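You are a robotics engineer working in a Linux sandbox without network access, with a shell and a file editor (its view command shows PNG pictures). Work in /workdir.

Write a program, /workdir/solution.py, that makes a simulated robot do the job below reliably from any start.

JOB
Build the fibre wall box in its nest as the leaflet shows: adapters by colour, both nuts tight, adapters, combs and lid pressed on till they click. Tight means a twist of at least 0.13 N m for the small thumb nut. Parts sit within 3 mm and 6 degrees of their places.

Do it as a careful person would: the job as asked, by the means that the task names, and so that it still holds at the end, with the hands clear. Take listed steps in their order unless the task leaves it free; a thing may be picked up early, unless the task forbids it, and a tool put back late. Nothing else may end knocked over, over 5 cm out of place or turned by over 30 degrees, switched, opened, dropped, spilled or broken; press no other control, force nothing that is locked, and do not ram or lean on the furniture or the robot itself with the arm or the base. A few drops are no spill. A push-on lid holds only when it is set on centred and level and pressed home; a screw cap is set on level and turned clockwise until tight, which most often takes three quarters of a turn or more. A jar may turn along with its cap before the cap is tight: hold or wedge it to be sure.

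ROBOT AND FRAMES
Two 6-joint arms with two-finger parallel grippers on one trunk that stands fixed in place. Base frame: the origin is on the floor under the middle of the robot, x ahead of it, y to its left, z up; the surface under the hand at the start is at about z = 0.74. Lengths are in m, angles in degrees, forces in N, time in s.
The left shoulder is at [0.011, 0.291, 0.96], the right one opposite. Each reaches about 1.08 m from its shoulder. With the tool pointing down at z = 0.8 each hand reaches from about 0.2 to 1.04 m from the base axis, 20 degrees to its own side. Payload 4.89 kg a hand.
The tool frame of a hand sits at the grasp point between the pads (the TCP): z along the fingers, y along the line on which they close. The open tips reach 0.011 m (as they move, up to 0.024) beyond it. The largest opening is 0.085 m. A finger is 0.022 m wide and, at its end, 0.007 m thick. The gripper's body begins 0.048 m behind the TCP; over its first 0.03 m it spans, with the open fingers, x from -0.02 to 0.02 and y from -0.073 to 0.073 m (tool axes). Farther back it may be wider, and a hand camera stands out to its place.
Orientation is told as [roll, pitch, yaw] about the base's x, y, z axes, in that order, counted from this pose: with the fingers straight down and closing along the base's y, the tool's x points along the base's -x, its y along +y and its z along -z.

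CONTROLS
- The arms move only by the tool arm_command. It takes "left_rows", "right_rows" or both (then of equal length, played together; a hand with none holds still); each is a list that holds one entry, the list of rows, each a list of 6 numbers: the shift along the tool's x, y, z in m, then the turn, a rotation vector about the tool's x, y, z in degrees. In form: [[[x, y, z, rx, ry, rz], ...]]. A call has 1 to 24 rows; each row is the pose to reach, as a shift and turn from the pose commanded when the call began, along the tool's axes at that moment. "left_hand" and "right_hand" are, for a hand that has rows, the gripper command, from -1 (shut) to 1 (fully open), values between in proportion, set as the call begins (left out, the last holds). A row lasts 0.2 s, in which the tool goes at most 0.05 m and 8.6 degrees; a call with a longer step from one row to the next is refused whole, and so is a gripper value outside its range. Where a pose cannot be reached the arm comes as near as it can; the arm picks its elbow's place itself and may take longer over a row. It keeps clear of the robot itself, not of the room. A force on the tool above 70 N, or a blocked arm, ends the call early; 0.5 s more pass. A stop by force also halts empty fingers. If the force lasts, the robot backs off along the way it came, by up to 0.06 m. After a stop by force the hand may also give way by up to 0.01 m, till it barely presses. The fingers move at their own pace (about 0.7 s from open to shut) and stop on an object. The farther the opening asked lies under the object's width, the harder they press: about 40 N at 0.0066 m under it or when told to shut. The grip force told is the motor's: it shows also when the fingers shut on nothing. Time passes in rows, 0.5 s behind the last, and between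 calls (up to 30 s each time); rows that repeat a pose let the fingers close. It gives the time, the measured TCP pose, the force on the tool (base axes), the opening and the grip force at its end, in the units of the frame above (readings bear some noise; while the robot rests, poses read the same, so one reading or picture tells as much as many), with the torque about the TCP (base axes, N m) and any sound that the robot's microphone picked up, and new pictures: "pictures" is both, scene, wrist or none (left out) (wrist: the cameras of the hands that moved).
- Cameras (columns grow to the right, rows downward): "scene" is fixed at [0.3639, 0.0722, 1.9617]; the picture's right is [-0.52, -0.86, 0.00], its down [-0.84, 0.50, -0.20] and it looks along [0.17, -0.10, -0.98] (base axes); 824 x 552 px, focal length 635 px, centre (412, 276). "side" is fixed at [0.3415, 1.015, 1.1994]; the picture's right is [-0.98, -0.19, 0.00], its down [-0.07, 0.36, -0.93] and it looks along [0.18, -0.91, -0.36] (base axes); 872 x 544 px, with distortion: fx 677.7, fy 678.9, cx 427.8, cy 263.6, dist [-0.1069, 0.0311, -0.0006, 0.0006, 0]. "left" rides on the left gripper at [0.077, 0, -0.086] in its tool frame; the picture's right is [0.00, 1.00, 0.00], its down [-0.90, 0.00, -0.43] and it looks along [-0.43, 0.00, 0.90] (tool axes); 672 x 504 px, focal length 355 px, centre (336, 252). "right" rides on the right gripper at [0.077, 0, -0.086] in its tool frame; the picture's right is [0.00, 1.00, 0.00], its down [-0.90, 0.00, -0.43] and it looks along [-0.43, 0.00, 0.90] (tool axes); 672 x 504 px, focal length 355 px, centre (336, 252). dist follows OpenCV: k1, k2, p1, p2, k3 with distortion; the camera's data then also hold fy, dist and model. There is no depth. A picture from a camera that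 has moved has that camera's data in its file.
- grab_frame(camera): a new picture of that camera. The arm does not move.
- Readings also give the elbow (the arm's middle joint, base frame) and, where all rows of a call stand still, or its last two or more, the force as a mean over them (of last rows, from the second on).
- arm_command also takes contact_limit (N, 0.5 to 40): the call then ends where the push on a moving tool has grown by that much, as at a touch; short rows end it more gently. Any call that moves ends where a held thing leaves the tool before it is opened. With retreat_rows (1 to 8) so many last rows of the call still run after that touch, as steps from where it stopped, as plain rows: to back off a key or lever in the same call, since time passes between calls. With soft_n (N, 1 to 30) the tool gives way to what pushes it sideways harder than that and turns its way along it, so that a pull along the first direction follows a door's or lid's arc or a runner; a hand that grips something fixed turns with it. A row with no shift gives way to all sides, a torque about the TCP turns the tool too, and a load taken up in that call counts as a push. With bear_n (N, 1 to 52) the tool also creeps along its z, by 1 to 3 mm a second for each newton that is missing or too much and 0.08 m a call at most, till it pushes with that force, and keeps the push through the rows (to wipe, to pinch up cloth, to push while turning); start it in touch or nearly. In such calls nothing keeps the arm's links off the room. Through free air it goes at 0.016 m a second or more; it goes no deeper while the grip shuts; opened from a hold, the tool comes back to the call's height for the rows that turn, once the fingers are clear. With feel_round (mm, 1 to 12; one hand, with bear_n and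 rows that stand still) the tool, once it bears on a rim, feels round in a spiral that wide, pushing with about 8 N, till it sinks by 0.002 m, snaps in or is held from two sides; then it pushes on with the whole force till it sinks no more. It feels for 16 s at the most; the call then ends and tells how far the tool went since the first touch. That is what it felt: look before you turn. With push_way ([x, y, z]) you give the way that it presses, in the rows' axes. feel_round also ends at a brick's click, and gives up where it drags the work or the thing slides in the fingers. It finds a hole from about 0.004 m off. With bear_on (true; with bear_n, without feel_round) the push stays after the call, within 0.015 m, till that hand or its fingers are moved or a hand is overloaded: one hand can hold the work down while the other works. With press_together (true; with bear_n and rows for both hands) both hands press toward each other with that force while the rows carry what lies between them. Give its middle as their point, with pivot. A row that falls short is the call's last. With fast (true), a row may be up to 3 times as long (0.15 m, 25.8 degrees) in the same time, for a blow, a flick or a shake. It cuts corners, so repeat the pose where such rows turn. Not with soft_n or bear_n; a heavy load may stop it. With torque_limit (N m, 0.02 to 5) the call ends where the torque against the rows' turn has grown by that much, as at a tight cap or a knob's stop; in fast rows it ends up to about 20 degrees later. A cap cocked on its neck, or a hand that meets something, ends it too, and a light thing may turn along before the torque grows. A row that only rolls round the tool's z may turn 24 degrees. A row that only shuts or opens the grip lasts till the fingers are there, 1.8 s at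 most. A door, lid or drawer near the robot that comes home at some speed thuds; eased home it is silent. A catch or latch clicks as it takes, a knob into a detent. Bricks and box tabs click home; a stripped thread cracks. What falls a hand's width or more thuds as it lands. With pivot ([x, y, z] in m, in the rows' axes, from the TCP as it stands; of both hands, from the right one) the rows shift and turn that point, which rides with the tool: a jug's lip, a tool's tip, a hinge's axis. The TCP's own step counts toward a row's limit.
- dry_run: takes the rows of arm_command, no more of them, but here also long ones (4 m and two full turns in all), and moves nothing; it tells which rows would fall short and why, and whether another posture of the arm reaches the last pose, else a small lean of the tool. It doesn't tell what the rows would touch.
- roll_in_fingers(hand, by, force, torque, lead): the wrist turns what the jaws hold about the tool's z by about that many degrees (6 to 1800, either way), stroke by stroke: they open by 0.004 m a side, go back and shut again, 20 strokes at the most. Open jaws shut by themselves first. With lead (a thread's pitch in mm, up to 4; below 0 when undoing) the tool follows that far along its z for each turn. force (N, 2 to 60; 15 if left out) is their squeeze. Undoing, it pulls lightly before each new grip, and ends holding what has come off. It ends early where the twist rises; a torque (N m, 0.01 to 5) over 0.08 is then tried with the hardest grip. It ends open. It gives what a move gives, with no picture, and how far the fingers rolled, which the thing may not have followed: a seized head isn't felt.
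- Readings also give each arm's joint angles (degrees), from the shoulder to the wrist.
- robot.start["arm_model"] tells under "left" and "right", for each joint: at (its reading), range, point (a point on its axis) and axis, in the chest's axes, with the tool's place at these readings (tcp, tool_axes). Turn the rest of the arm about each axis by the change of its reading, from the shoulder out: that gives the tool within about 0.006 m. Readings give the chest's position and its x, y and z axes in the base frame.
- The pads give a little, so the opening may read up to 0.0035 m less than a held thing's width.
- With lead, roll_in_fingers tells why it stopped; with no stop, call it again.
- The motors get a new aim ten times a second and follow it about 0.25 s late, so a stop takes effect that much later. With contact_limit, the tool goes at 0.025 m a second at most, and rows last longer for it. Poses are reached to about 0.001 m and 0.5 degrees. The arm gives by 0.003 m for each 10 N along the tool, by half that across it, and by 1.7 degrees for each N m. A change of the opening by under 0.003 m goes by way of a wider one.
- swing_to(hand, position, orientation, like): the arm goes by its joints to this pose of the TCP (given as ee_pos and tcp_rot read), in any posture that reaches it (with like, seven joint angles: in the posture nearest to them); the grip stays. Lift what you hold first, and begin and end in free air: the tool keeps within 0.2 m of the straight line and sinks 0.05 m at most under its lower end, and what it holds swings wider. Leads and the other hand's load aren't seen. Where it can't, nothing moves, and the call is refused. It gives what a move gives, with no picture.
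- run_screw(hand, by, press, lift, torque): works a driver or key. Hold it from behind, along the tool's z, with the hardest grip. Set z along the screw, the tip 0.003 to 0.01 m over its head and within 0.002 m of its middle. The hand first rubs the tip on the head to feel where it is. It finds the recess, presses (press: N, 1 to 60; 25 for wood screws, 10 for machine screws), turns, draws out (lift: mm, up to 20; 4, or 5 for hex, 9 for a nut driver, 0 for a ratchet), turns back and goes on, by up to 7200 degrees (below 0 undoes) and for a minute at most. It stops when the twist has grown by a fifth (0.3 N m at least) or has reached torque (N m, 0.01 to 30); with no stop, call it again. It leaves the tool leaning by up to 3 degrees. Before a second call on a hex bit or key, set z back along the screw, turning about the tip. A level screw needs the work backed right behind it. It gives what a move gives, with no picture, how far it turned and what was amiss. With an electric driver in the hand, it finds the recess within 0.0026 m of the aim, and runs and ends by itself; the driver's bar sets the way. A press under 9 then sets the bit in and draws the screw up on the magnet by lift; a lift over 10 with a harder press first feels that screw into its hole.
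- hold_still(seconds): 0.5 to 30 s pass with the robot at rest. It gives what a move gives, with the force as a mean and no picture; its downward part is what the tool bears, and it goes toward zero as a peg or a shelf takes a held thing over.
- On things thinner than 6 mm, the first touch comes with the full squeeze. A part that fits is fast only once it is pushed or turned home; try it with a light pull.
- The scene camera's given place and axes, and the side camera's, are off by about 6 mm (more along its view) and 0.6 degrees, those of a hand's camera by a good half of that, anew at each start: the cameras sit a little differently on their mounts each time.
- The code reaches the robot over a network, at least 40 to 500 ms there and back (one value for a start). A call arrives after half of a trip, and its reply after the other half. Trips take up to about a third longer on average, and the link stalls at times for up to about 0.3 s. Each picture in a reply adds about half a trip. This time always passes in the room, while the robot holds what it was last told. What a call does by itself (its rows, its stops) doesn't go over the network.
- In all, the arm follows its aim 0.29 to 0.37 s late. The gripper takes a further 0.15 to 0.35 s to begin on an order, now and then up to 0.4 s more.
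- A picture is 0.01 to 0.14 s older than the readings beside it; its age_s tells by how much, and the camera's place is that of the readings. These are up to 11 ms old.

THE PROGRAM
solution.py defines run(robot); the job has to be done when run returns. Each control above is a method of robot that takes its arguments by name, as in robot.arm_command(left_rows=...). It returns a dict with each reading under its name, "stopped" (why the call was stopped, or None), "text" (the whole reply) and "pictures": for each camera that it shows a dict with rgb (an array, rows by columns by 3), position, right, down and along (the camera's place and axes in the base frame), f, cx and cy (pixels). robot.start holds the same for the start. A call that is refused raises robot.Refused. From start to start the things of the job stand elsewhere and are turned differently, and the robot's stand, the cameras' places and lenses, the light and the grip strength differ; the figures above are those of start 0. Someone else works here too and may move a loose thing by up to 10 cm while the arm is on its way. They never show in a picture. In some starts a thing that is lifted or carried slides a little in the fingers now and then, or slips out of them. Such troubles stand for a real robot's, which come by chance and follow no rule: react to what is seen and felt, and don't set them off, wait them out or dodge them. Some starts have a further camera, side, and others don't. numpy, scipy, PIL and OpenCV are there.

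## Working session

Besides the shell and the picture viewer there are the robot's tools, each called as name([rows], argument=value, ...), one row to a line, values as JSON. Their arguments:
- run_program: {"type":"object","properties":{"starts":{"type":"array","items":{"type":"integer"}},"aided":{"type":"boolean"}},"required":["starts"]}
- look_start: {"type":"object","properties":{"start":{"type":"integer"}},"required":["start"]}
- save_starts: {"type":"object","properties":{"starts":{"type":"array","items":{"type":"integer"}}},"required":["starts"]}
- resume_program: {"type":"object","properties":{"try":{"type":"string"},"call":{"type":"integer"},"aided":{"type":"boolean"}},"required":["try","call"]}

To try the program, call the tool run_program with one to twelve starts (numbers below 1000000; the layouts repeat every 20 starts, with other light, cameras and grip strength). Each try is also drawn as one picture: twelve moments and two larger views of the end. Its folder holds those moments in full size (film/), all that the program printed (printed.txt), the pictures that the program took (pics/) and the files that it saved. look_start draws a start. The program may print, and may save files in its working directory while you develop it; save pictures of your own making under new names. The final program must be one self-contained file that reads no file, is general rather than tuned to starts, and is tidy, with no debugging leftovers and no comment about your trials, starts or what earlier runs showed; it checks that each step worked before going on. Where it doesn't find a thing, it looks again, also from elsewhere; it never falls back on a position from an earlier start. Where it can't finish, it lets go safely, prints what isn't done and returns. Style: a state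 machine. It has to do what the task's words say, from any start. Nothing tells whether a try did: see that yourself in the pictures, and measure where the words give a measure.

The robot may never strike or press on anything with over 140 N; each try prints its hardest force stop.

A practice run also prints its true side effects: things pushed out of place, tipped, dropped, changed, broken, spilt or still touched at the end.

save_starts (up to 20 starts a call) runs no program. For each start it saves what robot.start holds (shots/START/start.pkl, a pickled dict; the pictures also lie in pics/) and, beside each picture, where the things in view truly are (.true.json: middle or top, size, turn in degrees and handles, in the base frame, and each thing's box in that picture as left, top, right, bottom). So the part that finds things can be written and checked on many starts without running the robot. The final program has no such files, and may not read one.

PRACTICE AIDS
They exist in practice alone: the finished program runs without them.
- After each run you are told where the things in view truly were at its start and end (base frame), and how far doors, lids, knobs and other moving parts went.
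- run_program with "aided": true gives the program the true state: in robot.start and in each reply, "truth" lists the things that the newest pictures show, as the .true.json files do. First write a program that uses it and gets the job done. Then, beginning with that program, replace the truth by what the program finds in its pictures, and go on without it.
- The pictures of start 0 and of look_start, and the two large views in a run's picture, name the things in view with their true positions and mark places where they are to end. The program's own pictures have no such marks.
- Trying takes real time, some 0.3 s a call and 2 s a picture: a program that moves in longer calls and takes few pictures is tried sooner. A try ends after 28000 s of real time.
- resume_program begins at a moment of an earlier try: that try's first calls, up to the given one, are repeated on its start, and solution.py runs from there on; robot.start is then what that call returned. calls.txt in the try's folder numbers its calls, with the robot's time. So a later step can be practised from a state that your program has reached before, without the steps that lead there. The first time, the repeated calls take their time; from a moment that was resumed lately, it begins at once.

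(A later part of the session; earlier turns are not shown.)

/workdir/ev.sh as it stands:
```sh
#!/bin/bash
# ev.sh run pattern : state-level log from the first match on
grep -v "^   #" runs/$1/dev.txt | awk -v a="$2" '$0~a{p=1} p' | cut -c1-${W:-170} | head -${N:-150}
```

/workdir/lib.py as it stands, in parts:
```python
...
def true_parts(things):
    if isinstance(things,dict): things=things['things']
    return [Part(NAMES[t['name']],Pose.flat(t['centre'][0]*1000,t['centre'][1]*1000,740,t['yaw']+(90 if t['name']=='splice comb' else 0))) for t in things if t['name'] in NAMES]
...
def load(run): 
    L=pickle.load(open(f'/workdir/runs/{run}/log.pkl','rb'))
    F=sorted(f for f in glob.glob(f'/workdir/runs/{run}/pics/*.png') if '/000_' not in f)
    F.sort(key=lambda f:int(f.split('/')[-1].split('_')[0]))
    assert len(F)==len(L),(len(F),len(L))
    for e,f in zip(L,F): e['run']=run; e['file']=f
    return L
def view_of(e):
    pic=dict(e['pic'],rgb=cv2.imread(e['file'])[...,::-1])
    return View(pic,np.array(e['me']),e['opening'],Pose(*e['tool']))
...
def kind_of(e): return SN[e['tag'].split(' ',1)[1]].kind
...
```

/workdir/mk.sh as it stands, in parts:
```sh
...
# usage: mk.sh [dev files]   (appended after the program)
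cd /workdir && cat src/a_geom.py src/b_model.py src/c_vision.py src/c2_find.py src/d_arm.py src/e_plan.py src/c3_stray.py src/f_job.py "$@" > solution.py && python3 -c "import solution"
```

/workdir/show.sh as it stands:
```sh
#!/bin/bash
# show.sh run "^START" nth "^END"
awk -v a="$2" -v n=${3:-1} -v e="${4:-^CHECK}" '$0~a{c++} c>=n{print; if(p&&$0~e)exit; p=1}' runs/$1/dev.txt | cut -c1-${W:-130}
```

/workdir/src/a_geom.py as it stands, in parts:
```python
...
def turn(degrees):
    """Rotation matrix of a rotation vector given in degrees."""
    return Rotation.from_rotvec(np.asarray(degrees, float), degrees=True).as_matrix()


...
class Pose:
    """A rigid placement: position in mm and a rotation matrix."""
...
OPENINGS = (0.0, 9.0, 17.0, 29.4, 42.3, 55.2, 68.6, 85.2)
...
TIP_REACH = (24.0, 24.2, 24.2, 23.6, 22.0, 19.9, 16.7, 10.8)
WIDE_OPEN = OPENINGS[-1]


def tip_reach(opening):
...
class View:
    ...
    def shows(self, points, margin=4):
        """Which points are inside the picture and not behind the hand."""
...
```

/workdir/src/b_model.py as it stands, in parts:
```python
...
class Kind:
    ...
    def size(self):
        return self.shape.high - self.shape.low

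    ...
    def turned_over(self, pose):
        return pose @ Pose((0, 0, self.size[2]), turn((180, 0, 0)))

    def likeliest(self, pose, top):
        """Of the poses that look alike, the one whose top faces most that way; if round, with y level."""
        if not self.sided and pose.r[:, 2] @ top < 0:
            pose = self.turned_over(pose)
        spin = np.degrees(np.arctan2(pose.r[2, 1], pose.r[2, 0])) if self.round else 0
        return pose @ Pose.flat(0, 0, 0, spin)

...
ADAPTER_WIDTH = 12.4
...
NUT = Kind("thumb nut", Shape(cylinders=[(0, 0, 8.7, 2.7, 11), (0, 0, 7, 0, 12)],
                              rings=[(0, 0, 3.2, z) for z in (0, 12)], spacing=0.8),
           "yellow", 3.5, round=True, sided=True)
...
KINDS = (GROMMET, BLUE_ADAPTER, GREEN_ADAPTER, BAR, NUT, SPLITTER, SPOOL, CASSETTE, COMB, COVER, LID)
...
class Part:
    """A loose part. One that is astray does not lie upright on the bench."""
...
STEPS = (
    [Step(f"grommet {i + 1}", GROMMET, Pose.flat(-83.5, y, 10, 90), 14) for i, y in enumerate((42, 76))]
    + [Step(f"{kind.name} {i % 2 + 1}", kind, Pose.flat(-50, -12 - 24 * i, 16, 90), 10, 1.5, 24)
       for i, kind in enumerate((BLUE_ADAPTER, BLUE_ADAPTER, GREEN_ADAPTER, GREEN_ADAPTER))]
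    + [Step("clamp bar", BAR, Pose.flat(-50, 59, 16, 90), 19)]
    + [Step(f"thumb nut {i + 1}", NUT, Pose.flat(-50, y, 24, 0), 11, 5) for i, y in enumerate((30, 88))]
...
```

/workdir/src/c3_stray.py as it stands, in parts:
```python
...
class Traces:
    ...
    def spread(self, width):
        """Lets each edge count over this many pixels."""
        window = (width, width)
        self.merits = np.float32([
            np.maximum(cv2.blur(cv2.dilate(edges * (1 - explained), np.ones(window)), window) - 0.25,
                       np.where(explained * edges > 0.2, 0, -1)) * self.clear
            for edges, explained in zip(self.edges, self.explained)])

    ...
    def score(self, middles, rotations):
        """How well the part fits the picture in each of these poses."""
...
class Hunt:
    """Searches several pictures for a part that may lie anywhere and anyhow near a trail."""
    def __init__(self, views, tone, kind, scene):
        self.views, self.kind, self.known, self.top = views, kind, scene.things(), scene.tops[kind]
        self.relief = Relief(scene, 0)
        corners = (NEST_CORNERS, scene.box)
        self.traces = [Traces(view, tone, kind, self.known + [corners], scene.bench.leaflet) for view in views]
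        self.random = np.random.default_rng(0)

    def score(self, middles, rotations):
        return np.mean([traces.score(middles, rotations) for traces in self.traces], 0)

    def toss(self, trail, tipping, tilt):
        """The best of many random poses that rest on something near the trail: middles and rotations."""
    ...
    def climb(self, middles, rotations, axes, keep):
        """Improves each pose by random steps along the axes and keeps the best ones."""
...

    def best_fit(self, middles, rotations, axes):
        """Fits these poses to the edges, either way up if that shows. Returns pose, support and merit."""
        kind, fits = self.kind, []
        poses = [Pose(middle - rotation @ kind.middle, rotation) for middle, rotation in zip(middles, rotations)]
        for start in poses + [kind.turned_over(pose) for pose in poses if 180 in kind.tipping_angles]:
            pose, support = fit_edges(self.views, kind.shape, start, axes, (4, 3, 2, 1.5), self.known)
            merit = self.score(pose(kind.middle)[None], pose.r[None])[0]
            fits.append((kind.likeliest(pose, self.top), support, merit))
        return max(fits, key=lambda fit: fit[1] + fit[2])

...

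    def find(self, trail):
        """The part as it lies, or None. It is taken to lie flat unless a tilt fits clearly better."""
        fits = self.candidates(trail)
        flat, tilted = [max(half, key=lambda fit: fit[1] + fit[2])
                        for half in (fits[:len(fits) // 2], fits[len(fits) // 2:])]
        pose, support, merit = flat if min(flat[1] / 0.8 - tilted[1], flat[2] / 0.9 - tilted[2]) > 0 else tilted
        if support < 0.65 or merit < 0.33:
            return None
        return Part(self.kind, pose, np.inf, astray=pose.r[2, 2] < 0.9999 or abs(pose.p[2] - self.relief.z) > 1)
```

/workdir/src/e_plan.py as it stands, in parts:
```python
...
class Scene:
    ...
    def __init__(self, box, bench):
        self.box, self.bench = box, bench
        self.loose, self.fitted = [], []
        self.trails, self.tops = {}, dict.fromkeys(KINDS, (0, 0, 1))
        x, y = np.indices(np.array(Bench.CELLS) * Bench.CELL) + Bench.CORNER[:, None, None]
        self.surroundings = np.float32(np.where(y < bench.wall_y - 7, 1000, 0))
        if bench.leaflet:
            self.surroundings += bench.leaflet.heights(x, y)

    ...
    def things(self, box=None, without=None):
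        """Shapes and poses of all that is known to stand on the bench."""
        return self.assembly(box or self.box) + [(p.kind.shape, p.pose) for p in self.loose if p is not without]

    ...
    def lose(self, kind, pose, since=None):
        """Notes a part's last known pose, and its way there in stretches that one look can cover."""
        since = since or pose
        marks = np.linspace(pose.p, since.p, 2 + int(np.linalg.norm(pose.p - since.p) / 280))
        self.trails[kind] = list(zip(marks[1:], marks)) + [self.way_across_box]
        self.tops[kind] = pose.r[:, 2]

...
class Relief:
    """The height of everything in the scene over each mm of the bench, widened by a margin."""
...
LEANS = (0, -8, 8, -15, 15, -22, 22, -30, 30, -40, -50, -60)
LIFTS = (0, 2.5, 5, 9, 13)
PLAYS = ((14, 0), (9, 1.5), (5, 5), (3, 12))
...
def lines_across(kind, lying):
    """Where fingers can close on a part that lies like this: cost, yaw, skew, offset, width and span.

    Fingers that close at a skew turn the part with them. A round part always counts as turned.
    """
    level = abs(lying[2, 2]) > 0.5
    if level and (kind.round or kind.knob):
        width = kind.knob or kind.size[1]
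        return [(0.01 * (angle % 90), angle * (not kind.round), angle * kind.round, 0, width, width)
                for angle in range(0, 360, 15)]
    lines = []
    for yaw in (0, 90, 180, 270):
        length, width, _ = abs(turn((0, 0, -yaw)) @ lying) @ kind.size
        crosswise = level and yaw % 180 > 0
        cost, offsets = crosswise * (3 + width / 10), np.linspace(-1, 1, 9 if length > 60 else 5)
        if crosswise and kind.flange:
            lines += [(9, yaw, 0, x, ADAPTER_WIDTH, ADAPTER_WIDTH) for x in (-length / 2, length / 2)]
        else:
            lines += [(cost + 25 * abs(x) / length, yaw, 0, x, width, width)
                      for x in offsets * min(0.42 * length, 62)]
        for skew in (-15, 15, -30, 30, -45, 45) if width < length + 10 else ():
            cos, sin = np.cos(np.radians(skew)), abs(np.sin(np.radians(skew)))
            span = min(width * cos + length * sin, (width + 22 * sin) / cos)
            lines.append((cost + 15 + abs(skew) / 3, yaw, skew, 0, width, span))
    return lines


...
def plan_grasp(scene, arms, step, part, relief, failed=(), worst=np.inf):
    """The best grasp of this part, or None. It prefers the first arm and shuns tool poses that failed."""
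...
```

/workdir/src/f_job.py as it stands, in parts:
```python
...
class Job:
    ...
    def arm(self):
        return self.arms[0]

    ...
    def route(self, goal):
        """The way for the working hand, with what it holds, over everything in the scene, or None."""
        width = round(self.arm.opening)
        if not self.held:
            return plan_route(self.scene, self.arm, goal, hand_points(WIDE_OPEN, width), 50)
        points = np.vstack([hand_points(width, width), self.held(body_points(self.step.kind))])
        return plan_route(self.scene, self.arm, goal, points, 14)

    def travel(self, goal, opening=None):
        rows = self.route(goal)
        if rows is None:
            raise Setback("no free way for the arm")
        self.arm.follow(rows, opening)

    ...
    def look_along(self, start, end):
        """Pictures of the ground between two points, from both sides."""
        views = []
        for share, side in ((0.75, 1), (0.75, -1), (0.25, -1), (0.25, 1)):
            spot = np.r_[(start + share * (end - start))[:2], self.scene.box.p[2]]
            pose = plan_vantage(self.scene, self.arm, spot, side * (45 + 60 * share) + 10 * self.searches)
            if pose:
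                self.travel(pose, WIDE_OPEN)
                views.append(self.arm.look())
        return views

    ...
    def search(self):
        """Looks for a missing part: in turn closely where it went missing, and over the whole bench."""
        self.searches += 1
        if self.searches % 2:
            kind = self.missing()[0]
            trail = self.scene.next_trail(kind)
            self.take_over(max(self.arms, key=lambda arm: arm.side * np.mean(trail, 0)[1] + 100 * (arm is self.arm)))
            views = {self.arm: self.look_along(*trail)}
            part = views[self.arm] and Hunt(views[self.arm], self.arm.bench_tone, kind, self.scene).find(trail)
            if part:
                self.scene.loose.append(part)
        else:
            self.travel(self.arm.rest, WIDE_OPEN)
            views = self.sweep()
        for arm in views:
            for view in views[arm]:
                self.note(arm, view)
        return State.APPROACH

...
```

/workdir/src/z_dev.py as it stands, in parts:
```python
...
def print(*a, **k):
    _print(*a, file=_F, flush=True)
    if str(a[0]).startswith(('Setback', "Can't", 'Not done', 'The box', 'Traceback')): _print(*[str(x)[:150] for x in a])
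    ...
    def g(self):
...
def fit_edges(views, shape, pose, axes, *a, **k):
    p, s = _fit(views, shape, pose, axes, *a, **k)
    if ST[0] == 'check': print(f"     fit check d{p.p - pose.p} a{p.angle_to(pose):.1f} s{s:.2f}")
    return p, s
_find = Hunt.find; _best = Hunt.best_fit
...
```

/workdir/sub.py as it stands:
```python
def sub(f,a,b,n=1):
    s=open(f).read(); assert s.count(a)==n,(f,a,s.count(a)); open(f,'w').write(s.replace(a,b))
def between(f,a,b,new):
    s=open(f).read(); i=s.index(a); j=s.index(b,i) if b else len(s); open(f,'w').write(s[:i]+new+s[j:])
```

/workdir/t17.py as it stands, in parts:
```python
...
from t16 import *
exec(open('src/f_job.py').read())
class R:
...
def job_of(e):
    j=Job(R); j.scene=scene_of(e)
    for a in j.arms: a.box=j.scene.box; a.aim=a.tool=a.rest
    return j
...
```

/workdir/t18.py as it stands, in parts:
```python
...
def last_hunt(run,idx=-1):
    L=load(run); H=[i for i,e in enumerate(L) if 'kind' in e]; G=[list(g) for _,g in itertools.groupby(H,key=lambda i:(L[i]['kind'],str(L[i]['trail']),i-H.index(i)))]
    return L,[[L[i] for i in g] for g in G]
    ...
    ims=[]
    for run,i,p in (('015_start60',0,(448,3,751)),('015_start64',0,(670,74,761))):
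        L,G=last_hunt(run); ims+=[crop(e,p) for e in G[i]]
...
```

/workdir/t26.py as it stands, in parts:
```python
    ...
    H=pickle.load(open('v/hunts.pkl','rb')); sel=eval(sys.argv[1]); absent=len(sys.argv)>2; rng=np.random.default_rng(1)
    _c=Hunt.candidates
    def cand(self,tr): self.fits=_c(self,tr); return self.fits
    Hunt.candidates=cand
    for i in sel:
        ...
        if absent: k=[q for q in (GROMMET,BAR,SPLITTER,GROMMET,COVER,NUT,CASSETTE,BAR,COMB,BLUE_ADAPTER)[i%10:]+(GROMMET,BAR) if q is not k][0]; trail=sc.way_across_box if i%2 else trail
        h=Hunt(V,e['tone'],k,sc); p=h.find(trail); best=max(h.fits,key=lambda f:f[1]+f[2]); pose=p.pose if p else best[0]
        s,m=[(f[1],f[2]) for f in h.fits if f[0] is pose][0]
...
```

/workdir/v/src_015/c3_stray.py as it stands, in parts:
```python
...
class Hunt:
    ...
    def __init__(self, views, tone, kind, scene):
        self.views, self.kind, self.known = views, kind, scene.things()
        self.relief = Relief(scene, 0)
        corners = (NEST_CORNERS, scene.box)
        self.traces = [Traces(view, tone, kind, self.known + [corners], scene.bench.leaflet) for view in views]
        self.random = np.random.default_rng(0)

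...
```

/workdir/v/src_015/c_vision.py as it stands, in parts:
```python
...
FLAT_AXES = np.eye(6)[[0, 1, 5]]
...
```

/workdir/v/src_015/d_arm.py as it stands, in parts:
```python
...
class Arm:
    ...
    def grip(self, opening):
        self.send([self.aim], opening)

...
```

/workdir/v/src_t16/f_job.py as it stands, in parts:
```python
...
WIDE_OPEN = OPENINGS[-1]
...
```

```bash
cd /workdir && python3 - <<'E'
from sub import *
f='src/c3_stray.py'
sub(f,"self.views, self.kind, self.known, self.top = views, kind, scene.things(), scene.tops[kind]","self.views, self.kind, self.known = views, kind, scene.things()\n        self.last_pose = scene.last_poses.get(kind, scene.box)")
between(f,"    def best_fit(self",None,'''    def best_fit(self, poses, axes):
        """Fits these poses to the edges, either way up if that shows. Returns pose, support and merit."""
        kind, fits = self.kind, []
        for start in poses + [kind.turned_over(pose) for pose in poses if 180 in kind.tipping_angles]:
            pose, support = fit_edges(self.views, kind.shape, start, axes, (4, 3, 2, 1.5), self.known)
            merit = self.score(pose(kind.middle)[None], pose.r[None])[0]
            fits.append((kind.likeliest(pose, self.last_pose.r[:, 2]), support, merit))
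        return max(fits, key=lambda fit: fit[1] + fit[2])

    def candidates(self, trail, tilts, axes):
        """The best poses on each face that the part may lie on, worked out from coarse to fine."""
        kind, families = self.kind, dict.fromkeys(self.kind.tipping_angles)
        for width, keep in zip((9, 5, 5, 3) if kind.size[0] < 100 else (15, 9, 5, 3), (80, 50, 25, 4)):
            for traces in self.traces:
                traces.spread(width)
            for tipping, poses in families.items():
                poses = poses or map(np.concatenate, zip(*[self.toss(trail, tipping, tilt) for tilt in tilts]))
                families[tipping] = self.climb(*poses, axes * width / 4, keep)
        return [Pose(middle - r @ kind.middle, r) for poses in families.values() for middle, r in zip(*poses)]

    def find(self, trail, least_merit):
        """The part as it lies, or None. It is taken to lie flat unless a tilt fits clearly better."""
        flat = self.best_fit(self.candidates(trail, [0] * 5, FLAT_AXES), FLAT_AXES)
        tilted = self.best_fit(self.candidates(trail, [4, 8, 12, 16] * 2, np.eye(6)) + [self.last_pose], np.eye(6))
        pose, support, merit = flat if min(flat[1] / 0.8 - tilted[1], flat[2] / 0.9 - tilted[2]) > 0 else tilted
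        if support < 0.65 or merit < least_merit:
            return None
        return Part(self.kind, pose, np.inf, astray=pose.r[2, 2] < 0.9999 or abs(pose.p[2] - self.relief.z) > 1)
''')
f='src/e_plan.py'
sub(f,"self.trails, self.tops = {}, dict.fromkeys(KINDS, (0, 0, 1))","self.trails, self.last_poses = {}, {}")
sub(f,"self.tops[kind] = pose.r[:, 2]","self.last_poses[kind] = pose")
f='src/f_job.py'
sub(f,"""            part = views[self.arm] and Hunt(views[self.arm], self.arm.bench_tone, kind, self.scene).find(trail)
""","""            part = views[self.arm] and Hunt(views[self.arm], self.arm.bench_tone, kind,
                                            self.scene).find(trail, least_merit=0.36 - 0.015 * self.searches)
""")
sub(f,"            if pose:\n                self.travel(pose, WIDE_OPEN)","            if pose and self.route(pose):\n                self.travel(pose, WIDE_OPEN)")
sub('src/z_dev.py',"def find(self, trail):\n    r = _find(self, trail);","def find(self, trail, **k):\n    r = _find(self, trail, **k);")
sub('t26.py',"""    _c=Hunt.candidates
    def cand(self,tr): self.fits=_c(self,tr); return self.fits
    Hunt.candidates=cand""","""    _c=Hunt.best_fit
    def cand(self,*a): r=_c(self,*a); self.fits=getattr(self,'fits',[])+[r]; return r
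    Hunt.best_fit=cand""")
sub('t26.py',"h.find(trail)","h.find(trail,0.33)")
E
export OMP_NUM_THREADS=1; (python3 t27.py 0 50 > v/mc0.txt 2>&1 & python3 t27.py 1 50 > v/mc1.txt 2>&1; wait; cat v/mc[01].txt); grep -h -A7 "^SCREW" runs/016_start77/dev.txt runs/013_start35/dev.txt| cut -c1-150 | head -20
```

```text
21 comb 1 face 0 [-15. -86.] yaw -2 1s
21 comb 2 face 0 [-21. -88.] yaw 77 1s
40 green adapter 2 face 0 [-28. -91.] yaw 1 1s
40 thumb nut 2 face 0 [-68.  90.] yaw -73 0s
Counter({True: 140, False: 4})
22 blue adapter 1 face 0 [-69. -71.] yaw -25 1s
22 thumb nut 1 face 0 [-96.  16.] yaw 63 0s
32 green adapter 1 face 0 [-28. -91.] yaw 9 1s
32 thumb nut 2 face 0 [-32.  93.] yaw 28 0s
41 thumb nut 2 face 0 [-56. 120.] yaw 12 0s
Counter({True: 144, False: 5})
SCREW thumb nut 1
   #215 t573 l n1 p[698.3  74.9 796.4] d[1.3 0.2 4.3] a0.4 F[ 0.2  0.1 -0.4] T-0.01 w23.4 g0 23.0  
   #216 t574 l n6 p[698.3  74.9 796.4] d[1.3 0.2 4.3] a117.0 F[0.1 0.  0. ] T-0.03 w23.4 g0   
   #217 t576 l n1 p[698.   74.7 796.5] d[ 1.  -0.   4.4] a117.0 F[-0.5 -0.2  0.1] T-0.02 w17.2 g16 13.5  
   #218 t579 l n12 p[698.1  74.9 795.9] d[1.1 0.2 3.8] a153.0 F[ 0.1 -0.3  0.1] T0.06 w17.2 g15   
   #219 t581 l n1 p[698.2  74.9 796. ] d[1.2 0.2 3.9] a153.0 F[-0.1 -0.1  0. ] T0.03 w22.9 g0 23.0  
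   #220 t584 l n12 p[698.3  74.9 795.9] d[1.3 0.2 3.8] a117.0 F[ 0.4 -0.4 -0.3] T-0.02 w22.9 g0   
   #221 t585 l n1 p[697.6  74.6 796. ] d[ 0.6 -0.1  3.9] a117.0 F[-1.1 -0.2  0.9] T0.01 w16.9 g15 13.5  
--
SCREW thumb nut 2
   #371 t1028 l n1 p[696.4 133.9 796.7] d[0.1 1.2 4.6] a0.2 F[ 0.1 -0.3  0.3] T-0.01 w23.1 g0 23.0  
   #372 t1030 l n6 p[696.3 133.7 796.3] d[-0.   1.   4.2] a121.9 F[ 0.1 -0.7  0.4] T-0.03 w23.1 g0   
   #373 t1032 l n1 p[696.4 133.7 796.3] d[0.1 1.  4.2] a122.0 F[0.2 0.1 0.2] T-0.01 w17.9 g16 13.5  
   #374 t1035 l n12 p[696.7 133.7 795.6] d[0.4 1.  3.5] a147.9 F[ 0.7  0.6 -0.8] T0.02 w17.9 g16   
   #375 t1036 l n1 p[696.7 133.7 795.6] d[0.4 1.  3.5] a148.0 F[-0.   0.1  0.1] T-0.01 w23.3 g0 23.0  
   #376 t1039 l n12 p[697.2 133.3 795.3] d[0.9 0.6 3.2] a122.1 F[0.1 0.5 0. ] T0.00 w23.3 g0   
   #377 t1041 l n1 p[697.1 133.4 795.3] d[0.8 0.7 3.2] a122.0 F[-0.5 -0.8  0.3] T0.01 w18.0 g16 13.5  
--
SCREW thumb nut 1
   #138 t297 l n1 p[647.7  75.2 797.4] d[ 0.  -0.3  4.8] a0.6 F[-0.1 -0.   0. ] T0.03 w22.6 g0 23.0  
```

```bash
cd /workdir && python3 - <<'E'
from sub import *
f='src/e_plan.py'
sub(f,"""        return [(0.01 * (angle % 90), angle * (not kind.round), angle * kind.round, 0, width, width)
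                for angle in range(0, 360, 15)]""","""        return [(0.01 * (angle % 90) + abs(x), angle * (not kind.round), angle * kind.round, x, width, width)
                for angle in range(0, 360, 15) for x in (0, -4, 4, -8, 8)]""")
between(f,"        cost, offsets = crosswise","    return lines",'''        cost = crosswise * (3 + width / 10)
        if crosswise and kind.flange:
            lines += [(9, yaw, 0, x, ADAPTER_WIDTH, ADAPTER_WIDTH) for x in (-length / 2, length / 2)]
        else:
            lines += [(cost + 25 * abs(x) / length, yaw, 0, x, width, width)
                      for x in np.linspace(-1, 1, 9) * np.clip(0.42 * length, length / 4 + 8, 62)]
        for skew, side in product(SKEWS if width < length + 10 else (), (-1, 1)):
            cos, sin = np.cos(np.radians(skew)), np.sin(np.radians(skew))
            span = min(width * cos + length * sin, (width + FINGER_WIDTH * sin) / cos)
            lines.append((cost + 10 + skew / 2, yaw, side * skew, 0, width, span))
''')
sub(f,"LIFTS = (0,","SKEWS = (6, 12, 18, 25, 34, 45)\nLIFTS = (0,")
sub('src/a_geom.py',"WIDE_OPEN = OPENINGS[-1]\n","WIDE_OPEN = OPENINGS[-1]\nFINGER_WIDTH = 22.0\n")
E
export OMP_NUM_THREADS=1; (python3 t27.py 0 50 > v/mc0.txt 2>&1 & python3 t27.py 1 50 > v/mc1.txt 2>&1; wait; cat v/mc[01].txt);  (M="(1,0)" python3 t27.py 0 50 > v/mc0.txt 2>&1 & M="(1,0)" python3 t27.py 1 50 > v/mc1.txt 2>&1; wait; cat v/mc[01].txt)
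cat > t28.py <<'E'
from t18 import *
for run,pose in (('016_start69',Pose((724,51.1,757.7),turn((0,0,90))@turn((90,0,0)))),('016_start74',Pose((678.1,-26.3,754.2),turn((0,0,20)))),('015_start60',None),('015_start64',None)):
    L,G=last_hunt(run); g=G[-1] if pose else G[0]; e=g[0]; k=KN[e['kind']]; j=job_of(e)
    if pose: pose=Pose(pose.p-pose.r@k.middle,pose.r); part=Part(k,pose,astray=True)
    else: part=Hunt([view_of(x) for x in g],e['tone'],k,j.scene).find(e['trail'],0.3)
    j.scene.loose.append(part)
    for m in (1,0):
        p=plan_grasp(j.scene,j.arms,STEPS[len(j.scene.fitted)],part,Relief(j.scene,m,part)); print(run,k.name,m,p and (round(p.cost),p.tool.p,round(p.tool.yaw),round(p.tool.tilt),p.grip.width,p.grip.span,p.grip.opening))
E
python3 t28.py
```

```text
21 comb 2 face 0 [-21. -88.] yaw 77 1s
40 green adapter 2 face 0 [-28. -91.] yaw 1 1s
40 thumb nut 2 face 0 [-68.  90.] yaw -73 1s
Counter({True: 141, False: 3})
22 blue adapter 1 face 0 [-69. -71.] yaw -25 1s
32 green adapter 1 face 0 [-28. -91.] yaw 9 1s
Counter({True: 147, False: 2})
21 comb 2 face 0 [-21. -88.] yaw 77 2s
40 thumb nut 2 face 0 [-68.  90.] yaw -73 4s
Counter({True: 142, False: 2})
22 blue adapter 1 face 0 [-69. -71.] yaw -25 2s
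Counter({True: 148, False: 1})
016_start69 clamp bar 1 (129, array([733.,  51., 775.]), 0, 30, np.float64(73.8), np.float64(73.8), np.float64(76.8))
016_start69 clamp bar 0 (126, array([733.,  51., 774.]), 0, 22, np.float64(73.8), np.float64(73.8), np.float64(76.8))
016_start74 blue adapter 1 None
016_start74 blue adapter 0 None
015_start60 grommet 1 (38, array([449.,  15., 774.]), -97, 30, np.float64(12.950000000000003), np.float64(12.950000000000003), np.float64(26.950000000000003))
015_start60 grommet 0 (37, array([449.,  14., 774.]), -97, 22, np.float64(12.950000000000003), np.float64(12.950000000000003), np.float64(26.950000000000003))
015_start64 grommet 1 (70, array([659.,  65., 790.]), 39, 30, np.float64(12.950000000000003), np.float64(12.950000000000003), np.float64(26.950000000000003))
015_start64 grommet 0 (67, array([659.,  65., 790.]), 39, 30, np.float64(12.950000000000003), np.float64(12.950000000000003), np.float64(26.950000000000003))
```

```bash
cd /workdir && cat > t29.py <<'E'
from t17 import *
from collections import defaultdict
S=defaultdict(list)
for d in sorted(glob.glob('runs/01[236]*')):
    run=os.path.basename(d); L=load(run)
    for e in L:
        if not e['tag'].startswith('approach'): continue
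        k=kind_of(e); ts=[t for t in things(e) if NAMES.get(t['name']) is k]
        if not ts: continue
        t=min(ts,key=lambda t:np.linalg.norm(np.array(t['centre'])*1000-e['tool'][0]))
        if np.linalg.norm(np.array(t['centre'][:2])*1000-e['tool'][0][:2])>70 or t['centre'][2]>.7495 or (t['tilt']>3 and k is not NUT): continue
        p=true_parts([t])[0].pose; p.p[2]=e['box'][0][2]
        if k is NUT and t['tilt']>3 and Pose(*e['tool']).tilt>3: continue
        p2,s=fit_edges([view_of(e)],k.shape,p,k.free_axes,(9,6,4,3,2,1.5))
        S[k.name,t['tilt']//45*45].append(s)
for k,v in sorted(S.items()): print(k,len(v),np.round(np.percentile(v,[0,5,50,95,100]),2).tolist())
E
python3 t29.py
```

```text
('blue adapter', 0) 82 [0.82, 0.86, 0.95, 0.99, 1.0]
('cassette', 0) 40 [0.97, 0.99, 1.0, 1.0, 1.0]
('cassette cover', 0) 52 [0.81, 0.83, 0.95, 1.0, 1.0]
('clamp bar', 0) 45 [0.81, 0.93, 1.0, 1.0, 1.0]
('comb', 0) 65 [0.9, 0.99, 1.0, 1.0, 1.0]
('green adapter', 0) 76 [0.83, 0.85, 0.94, 0.99, 1.0]
('grommet', 0) 89 [0.87, 0.89, 0.97, 1.0, 1.0]
('splitter', 0) 39 [0.81, 0.83, 0.93, 0.99, 1.0]
('spool', 0) 73 [0.82, 0.86, 0.9, 0.94, 0.94]
('thumb nut', 0) 71 [0.7, 0.75, 0.89, 0.99, 1.0]
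('thumb nut', 90) 24 [0.32, 0.35, 0.45, 0.61, 0.66]
('thumb nut', 180) 4 [0.75, 0.75, 0.75, 0.77, 0.77]
```

```bash
cd /workdir && ./show.sh 016_start76 "^INSERT thumb nut 2" 1 "^LEAVE" | head -24; N=60 ./ev.sh 016_start73 "^APPROACH thumb nut 1" | head -50; for s in 68 69 70 71 72 73 74 75 76 77; do grep -v "^   #" runs/016_start$s/dev.txt | grep -A9 "FORCED odd" | grep -E "plan|Setback|SEARCH" | cut -c1-150 | head -9; echo; done
```

```text
INSERT thumb nut 2
   #368 t1126 l n1 p[696.9 133.5 805.8] d[-0.4 -0.3 14.7] a0.3 F[-1.  -0.4 -0.1] T0.00 w17.7 g26   
   #369 t1128 l n11 p[697.5 134.2 801.3] d[ 0.2  0.4 10.2] a0.4 F[-0.1  0.7  0.4] T0.01 w17.5 g26   stopped in row 7 (left hand): 
   #370 t1130 l n2 p[698.3 134.7 806.4] d[ 1.   0.9 15.3] a0.4 F[-0.9  0.6 -0.8] T0.01 w17.5 g26   
   #371 t1131 l n1 p[697.6 134.1 806.5] d[ 0.3  0.3 15.4] a0.3 F[-0.2 -0.4 -0.4] T0.04 w17.5 g26   
   #372 t1133 l n11 p[698.2 134.8 799.7] d[0.9 1.  8.6] a0.4 F[-0.1 -0.3  0.9] T0.00 w17.2 g26   stopped in row 8 (left hand): the
   #373 t1134 l n2 p[698.3 134.6 806.5] d[ 1.   0.8 15.4] a0.4 F[ 0.9 -1.8 -0.4] T0.00 w17.2 g25   
   #374 t1135 l n1 p[695.6 133.9 806.2] d[-1.7  0.1 15.1] a0.4 F[-0.4 -0.4  0.2] T-0.02 w17.2 g26   
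   #375 t1138 l n11 p[697.7 132.7 799.2] d[ 0.4 -1.1  8.1] a0.4 F[0.1 1.1 0.3] T0.01 w17.2 g26   stopped in row 8 (left hand): the
   #376 t1139 l n3 p[697.7 132.7 805.4] d[ 0.4 -1.1 14.3] a0.3 F[ 0.4  0.4 -0.7] T0.00 w17.2 g26   
   #377 t1140 l n1 p[698.  132.8 806.5] d[ 0.7 -1.  15.4] a0.4 F[-0.1 -0.3  0.6] T-0.02 w17.2 g26   
   #378 t1143 l n11 p[697.6 133.  798.5] d[ 0.3 -0.8  7.4] a0.3 F[-0.4 -0.1  0. ] T0.02 w17.2 g26   stopped in row 9 (left hand): 
   #379 t1144 l n3 p[697.3 133.5 806.5] d[ 0.  -0.3 15.4] a0.3 F[-0.3 -0.4 -1.2] T-0.03 w17.2 g26   
   #380 t1145 l n1 p[696.9 134.7 805.9] d[-0.4  0.9 14.8] a0.4 F[ 0.  -1.1 -0.6] T-0.05 w17.2 g26   
   #381 t1148 l n11 p[696.4 133.8 797.7] d[-0.9 -0.   6.6] a0.5 F[ 0.1 -0.3 -0.4] T0.01 w17.2 g25   stopped in row 9 (left hand): 
SCREW thumb nut 2
   #382 t1149 l n1 p[697.1 134.5 797.8] d[-0.2  0.7  6.7] a0.5 F[ 0.   0.  -0.2] T0.04 w23.2 g0 23.0  
   #383 t1151 l n6 p[697.2 134.4 798. ] d[-0.1  0.6  6.9] a122.4 F[0.4 0.2 0.2] T0.04 w23.2 g0   
   #384 t1153 l n1 p[697.1 134.3 798. ] d[-0.2  0.5  6.9] a122.4 F[0.1 0.2 0.2] T0.01 w13.2 g0 13.5  
   #385 t1156 l n12 p[697.  134.1 797.2] d[-0.3  0.3  6.1] a147.7 F[ 0.5  0.5 -0.2] T-0.01 w13.2 g0   
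   #386 t1157 l n1 p[697.  134.1 797.3] d[-0.3  0.3  6.2] a147.6 F[0.1 0.2 0. ] T0.01 w23.6 g0 23.0  
   #387 t1161 l n12 p[696.9 133.9 797.4] d[-0.4  0.1  6.3] a122.4 F[-0.4 -0.2  0.1] T-0.04 w23.6 g0   
   #388 t1162 l n1 p[696.9 133.9 797.4] d[-0.4  0.1  6.3] a122.4 F[ 0.1  0.  -0.2] T0.00 w13.3 g0 13.5  
   #389 t1165 l n12 p[696.6 133.8 796.3] d[-0.7 -0.   5.2] a148.0 F[ 0.2 -0.2 -0.4] T-0.06 w13.6 g0   
APPROACH thumb nut 1
FORCED flip thumb nut 1
  plan right [657.6 210.8 752.3] -180.0 31.2 False astray grip [ -0.    5.5 -15.9] 90 30 lay 60 w 17.5 17.5 31.5 tool tilt 30
GRASP thumb nut 1
  held [ 3.2  0.  16.5] 30.0 180.0
SET_ASIDE thumb nut 1
APPROACH thumb nut 1
SEARCH thumb nut 1
     hunt fit [608.4 186.1 745.5] up -1.00 yaw -105 s0.58 m0.82
     hunt fit [608.5 186.4 747.7] up -0.94 yaw -141 s0.61 m0.81
HUNT thumb nut None [604.5 189.7 756.1 604.5 189.7 756.1]
APPROACH thumb nut 1
  plan left [647.9 290.1 739.5] -0.0 0.0 True  grip [ 0.   0.  27.7] 0 0 lay 0 w 17.5 17.5 31.5 tool tilt 0
GRASP thumb nut 1
  held [-0.1  0.  28.2] 0.0 -0.0
CARRY thumb nut 1
     slid False
INSERT thumb nut 1
SCREW thumb nut 1
thumb nut 1: tightened to 0.18 N m after 6.0 turns
RELEASE thumb nut 1
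CHECK thumb nut 1
     fit check d[0.3 0.2 0. ] a0.0 s0.93
APPROACH thumb nut 2
  plan left [610.1 186.4 739.5] -0.0 0.1 True  grip [ 0.   0.  27.7] 0 0 lay 0 w 17.5 17.5 31.5 tool tilt 0
GRASP thumb nut 2
  held [-1.3 -0.  27.3] 0.0 0.0
CARRY thumb nut 2
     slid False
INSERT thumb nut 2
Setback in INSERT: the part is no longer in the fingers
RECOVER thumb nut 2
APPROACH thumb nut 2
SEARCH thumb nut 2
     hunt fit [681.4 130.  758.3] up -0.00 yaw 96 s0.63 m0.55
     hunt fit [680.1 130.5 760. ] up 0.27 yaw 9 s0.57 m0.58
HUNT thumb nut None [609.5 187.3 766.8 698.6 131.9 773.5]
APPROACH thumb nut 2
SEARCH thumb nut 2
APPROACH thumb nut 2
SEARCH thumb nut 2
     hunt fit [679.4 130.3 758.3] up 0.00 yaw 97 s0.67 m0.35
     hunt fit [680.2 129.8 759.7] up 0.08 yaw 101 s0.75 m0.37
HUNT thumb nut (np.True_, 90) [ 747.3 -104.6  739.5  747.7  195.4  739.5]
APPROACH thumb nut 2
  plan left [677.3 135.2 758.3] 96.6 134.8 False astray grip [31.4  0.2  6. ] 45 90 lay 40 w 12.0 12.0 21.0 tool tilt 40
GRASP thumb nut 2
  held [-20.   -6.   24.2] 90.0 90.0
SET_ASIDE thumb nut 2
APPROACH thumb nut 2
  plan right [ 856.4 -139.6  740.5] 45.2 65.3 False  grip [-11.2  -6.5  27.1] -150 60 lay 60 w 13.0 22.2 36.2 tool tilt 60
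  plan right [ 737.2 -182.   740.5] 75.7 0.7 True  grip [ 0.   0.  27.2] 180 0 lay 0 w 13.0 13.0 27.0 tool tilt 0
  plan right [ 608.4 -209.7  740.5] 125.1 50.0 False  grip [ 9.8 -2.6 25.2] -15 50 lay 50 w 27.4 32.1 46.1 tool tilt 50
  plan right [ 617.4 -204.9  740.5] 123.5 0.8 True  grip [ 0.   0.  25.2] 0 0 lay 0 w 27.4 27.4 41.4 tool tilt 0

  plan right [ 802.3 -147.9  740. ] 30.6 38.8 False  grip [ -0.  -24.2  25.5] -90 50 lay 50 w 12.4 12.4 26.4 tool tilt 50
SEARCH green adapter 2

  plan right [ 902.3 -368.8  739.7] 41.2 37.9 False  grip [ 0.  10.4 26.8] 90 50 lay 50 w 22.0 22.0 36.0 tool tilt 50
  plan right [ 828.5 -295.7  739.7] 40.8 0.3 True  grip [ 0.   0.  27.2] 0 0 lay 0 w 13.0 13.0 27.0 tool tilt 0
  plan left [607.6  64.1 739.6] 90.3 46.2 False  grip [-7.1 -1.9 28.9] -165 40 lay 40 w 23.7 30.4 44.4 tool tilt 40
  plan left [586.   65.1 739.6] 100.0 0.4 True  grip [ 0.   0.  27.4] 180 0 lay 0 w 23.7 23.7 37.7 tool tilt 0

  plan right [ 757.4 -226.1  740.2] 118.1 50.0 False  grip [ 9.8 -2.6 25.2] -15 50 lay 50 w 27.4 32.1 46.1 tool tilt 50
  plan right [ 766.8 -235.   740.2] 71.4 0.8 True  grip [ 0.   0.  25.2] 180 0 lay 0 w 27.4 27.4 41.4 tool tilt 0
  plan right [ 534.5 -290.6  740.2] 112.9 49.9 False  grip [ 9.9 -2.7 27.3] -15 50 lay 50 w 23.7 30.4 44.4 tool tilt 50
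  plan right [ 526.8 -294.3  740.2] 97.3 0.6 True  grip [ 0.   0.  27.4] 0 0 lay 0 w 23.7 23.7 37.7 tool tilt 0

  plan right [ 573.9 -293.2  740.3] 4.4 53.0 False  grip [12.1 -3.2 22.9] -15 60 lay 60 w 27.4 32.1 46.1 tool tilt 60
  plan right [ 568.7 -295.   740.3] 3.4 0.1 True  grip [ 0.   0.  25.2] 0 0 lay 0 w 27.4 27.4 41.4 tool tilt 0

  plan right [535.4 107.4 740.3] 118.8 46.3 False  grip [ 7.3 -2.  27.1] -15 40 lay 40 w 15.6 22.0 36.0 tool tilt 40
  plan right [527.2 105.  740.3] 103.2 0.4 True  grip [ 0.   0.  25.7] 0 0 lay 0 w 15.6 15.6 29.6 tool tilt 0

  plan right [ 804.  -399.2  740.1] 103.3 35.0 False  grip [13.   0.  24.6] 0 60 lay 60 w 13.0 13.0 27.0 tool tilt 60
  plan right [ 725.9 -295.1  740.1] 103.1 0.6 True  grip [ 0.   0.  27.2] 0 0 lay 0 w 13.0 13.0 27.0 tool tilt 0

  plan right [ 656.3 -195.4  740.2] 127.7 53.5 False  grip [12.1 -3.2 22.9] -15 60 lay 60 w 27.4 32.1 46.1 tool tilt 60
  plan right [ 656.7 -193.5  740.2] 127.6 0.8 True  grip [ 0.   0.  25.2] 0 0 lay 0 w 27.4 27.4 41.4 tool tilt 0
  plan left [518.1 274.8 740.1] -0.0 33.0 False  grip [12.9  0.  25.1] 0 60 lay 60 w 17.5 17.5 31.5 tool tilt 60
  plan left [516.5 266.2 740.1] -0.0 0.0 True  grip [ 0.   0.  27.7] 0 0 lay 0 w 17.5 17.5 31.5 tool tilt 0

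  plan right [ 750.  -313.8  740.1] 138.9 44.6 False  grip [ 0.   0.7 23.1] -90 60 lay 60 w 12.4 12.4 26.4 tool tilt 60
  plan right [ 747.  -294.2  740.1] 3.3 0.0 True  grip [ 0.   0.  25.2] 0 0 lay 0 w 27.4 27.4 41.4 tool tilt 0

Setback in APPROACH: the cassette is not where it was
SEARCH cassette
SEARCH cassette
Setback in APPROACH: the cassette is not where it was
SEARCH cassette
SEARCH cassette
  plan right [899.1 -24.  739.9] 92.8 30.1 False  grip [-7.1  0.  22.6] 180 50 lay 50 w 55.8 55.8 69.8 tool tilt 50
  plan right [ 826.7 -194.8  739.9] 92.3 0.5 True  grip [ 0.   0.  21.3] 0 0 lay 0 w 55.8 55.8 69.8 tool tilt 0
```

```bash
cd /workdir; grep -n "support > 0.45\|NUT_HELD_LIGHTLY" src/f_job.py; N=40 ./ev.sh 016_start77 "^APPROACH cassette$"; N=14 ./ev.sh 016_start69 "FORCED odd"; N=14 ./ev.sh 016_start72 "FORCED odd"
```

```text
7:NUT_FREE, NUT_HELD_LIGHTLY = 23.0, 13.5
139:        if support > 0.45:
141:        return support > 0.45
164:        return support > 0.45 and np.linalg.norm(found.p - seat.p) < 2.5 and found.angle_to(seat) < 5
330:            arm.grip(NUT_HELD_LIGHTLY)
APPROACH cassette
FORCED odd cassette 48 6
Setback in APPROACH: the cassette is not where it was
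RECOVER cassette
APPROACH cassette
SEARCH cassette
     hunt fit [739.   42.8 768. ] up 1.00 yaw 91 s0.18 m-0.03
     hunt fit [807.3  52.1 785. ] up 0.44 yaw 41 s0.32 m0.13
HUNT cassette None [ 746.9 -105.2  740.   746.4  194.8  740. ]
APPROACH cassette
SEARCH cassette
APPROACH cassette
FORCED odd cassette 48 6
Setback in APPROACH: the cassette is not where it was
RECOVER cassette
APPROACH cassette
SEARCH cassette
     hunt fit [739.3  59.4 768. ] up 1.00 yaw -84 s0.18 m-0.05
     hunt fit [802.5  59.4 740.2] up 0.95 yaw 90 s0.39 m-0.01
HUNT cassette None [ 746.9 -105.2  740.   746.4  194.8  740. ]
APPROACH cassette
SEARCH cassette
APPROACH cassette
  plan right [ 865.3 -403.6  739.9] 89.5 16.9 False  grip [ 1.  -0.  22.5] 180 8 lay 8 w 56.0 56.0 70.0 tool tilt 8
GRASP cassette
  held [ 2.2  0.  22.5] 8.0 180.0
SET_ASIDE cassette
APPROACH cassette
  plan right [ 828.  -296.7  739.9] 89.4 0.5 True  grip [ 0.   0.  21.2] 180 0 lay 0 w 56.0 56.0 70.0 tool tilt 0
GRASP cassette
  held [ 0.1 -0.  22. ] 0.0 180.0
CARRY cassette
     slid False
INSERT cassette
RELEASE cassette
CHECK cassette
     fit check d[0.1 1.2 0. ] a0.3 s1.00
APPROACH comb 1
  plan right [ 534.1 -149.4  739.9] 136.4 0.7 True  grip [ 0.   0.  27.4] 0 0 lay 0 w 23.7 23.7 37.7 tool tilt 0
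GRASP comb 1
FORCED odd green adapter 2 48 0
FORCED odd green adapter 2 48 0
  plan right [ 802.3 -147.9  740. ] 30.6 38.8 False  grip [ -0.  -24.2  25.5] -90 50 lay 50 w 12.4 12.4 26.4 tool tilt 50
GRASP green adapter 2
  held [-3.9  0.  34.9] 50.0 -90.0
SET_ASIDE green adapter 2
APPROACH green adapter 2
SEARCH green adapter 2
     hunt fit [536.9 -61.2 743.8] up 1.00 yaw -18 s0.90 m0.89
     hunt fit [536.9 -61.2 743.8] up 1.00 yaw -18 s0.90 m0.89
HUNT clamp bar (np.False_, 0) [ 616. -110.  740.  616. -110.  740.]
APPROACH green adapter 2
  plan right [ 798.3 -184.7  740. ] 31.1 0.1 True  grip [ 0.   0.  25.2] 0 0 lay 0 w 27.4 27.4 41.4 tool tilt 0
GRASP green adapter 2
FORCED odd blue adapter 1 58 3
FORCED odd blue adapter 1 58 3
  plan right [ 573.9 -293.2  740.3] 4.4 53.0 False  grip [12.1 -3.2 22.9] -15 60 lay 60 w 27.4 32.1 46.1 tool tilt 60
GRASP blue adapter 1
  held [-13.5   0.   22.3] 60.0 -0.0
SET_ASIDE blue adapter 1
APPROACH blue adapter 1
  plan right [ 568.7 -295.   740.3] 3.4 0.1 True  grip [ 0.   0.  25.2] 0 0 lay 0 w 27.4 27.4 41.4 tool tilt 0
GRASP blue adapter 1
  held [-0.1  0.  25.7] 0.0 -0.0
CARRY blue adapter 1
     slid False
INSERT blue adapter 1
RELEASE blue adapter 1
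```

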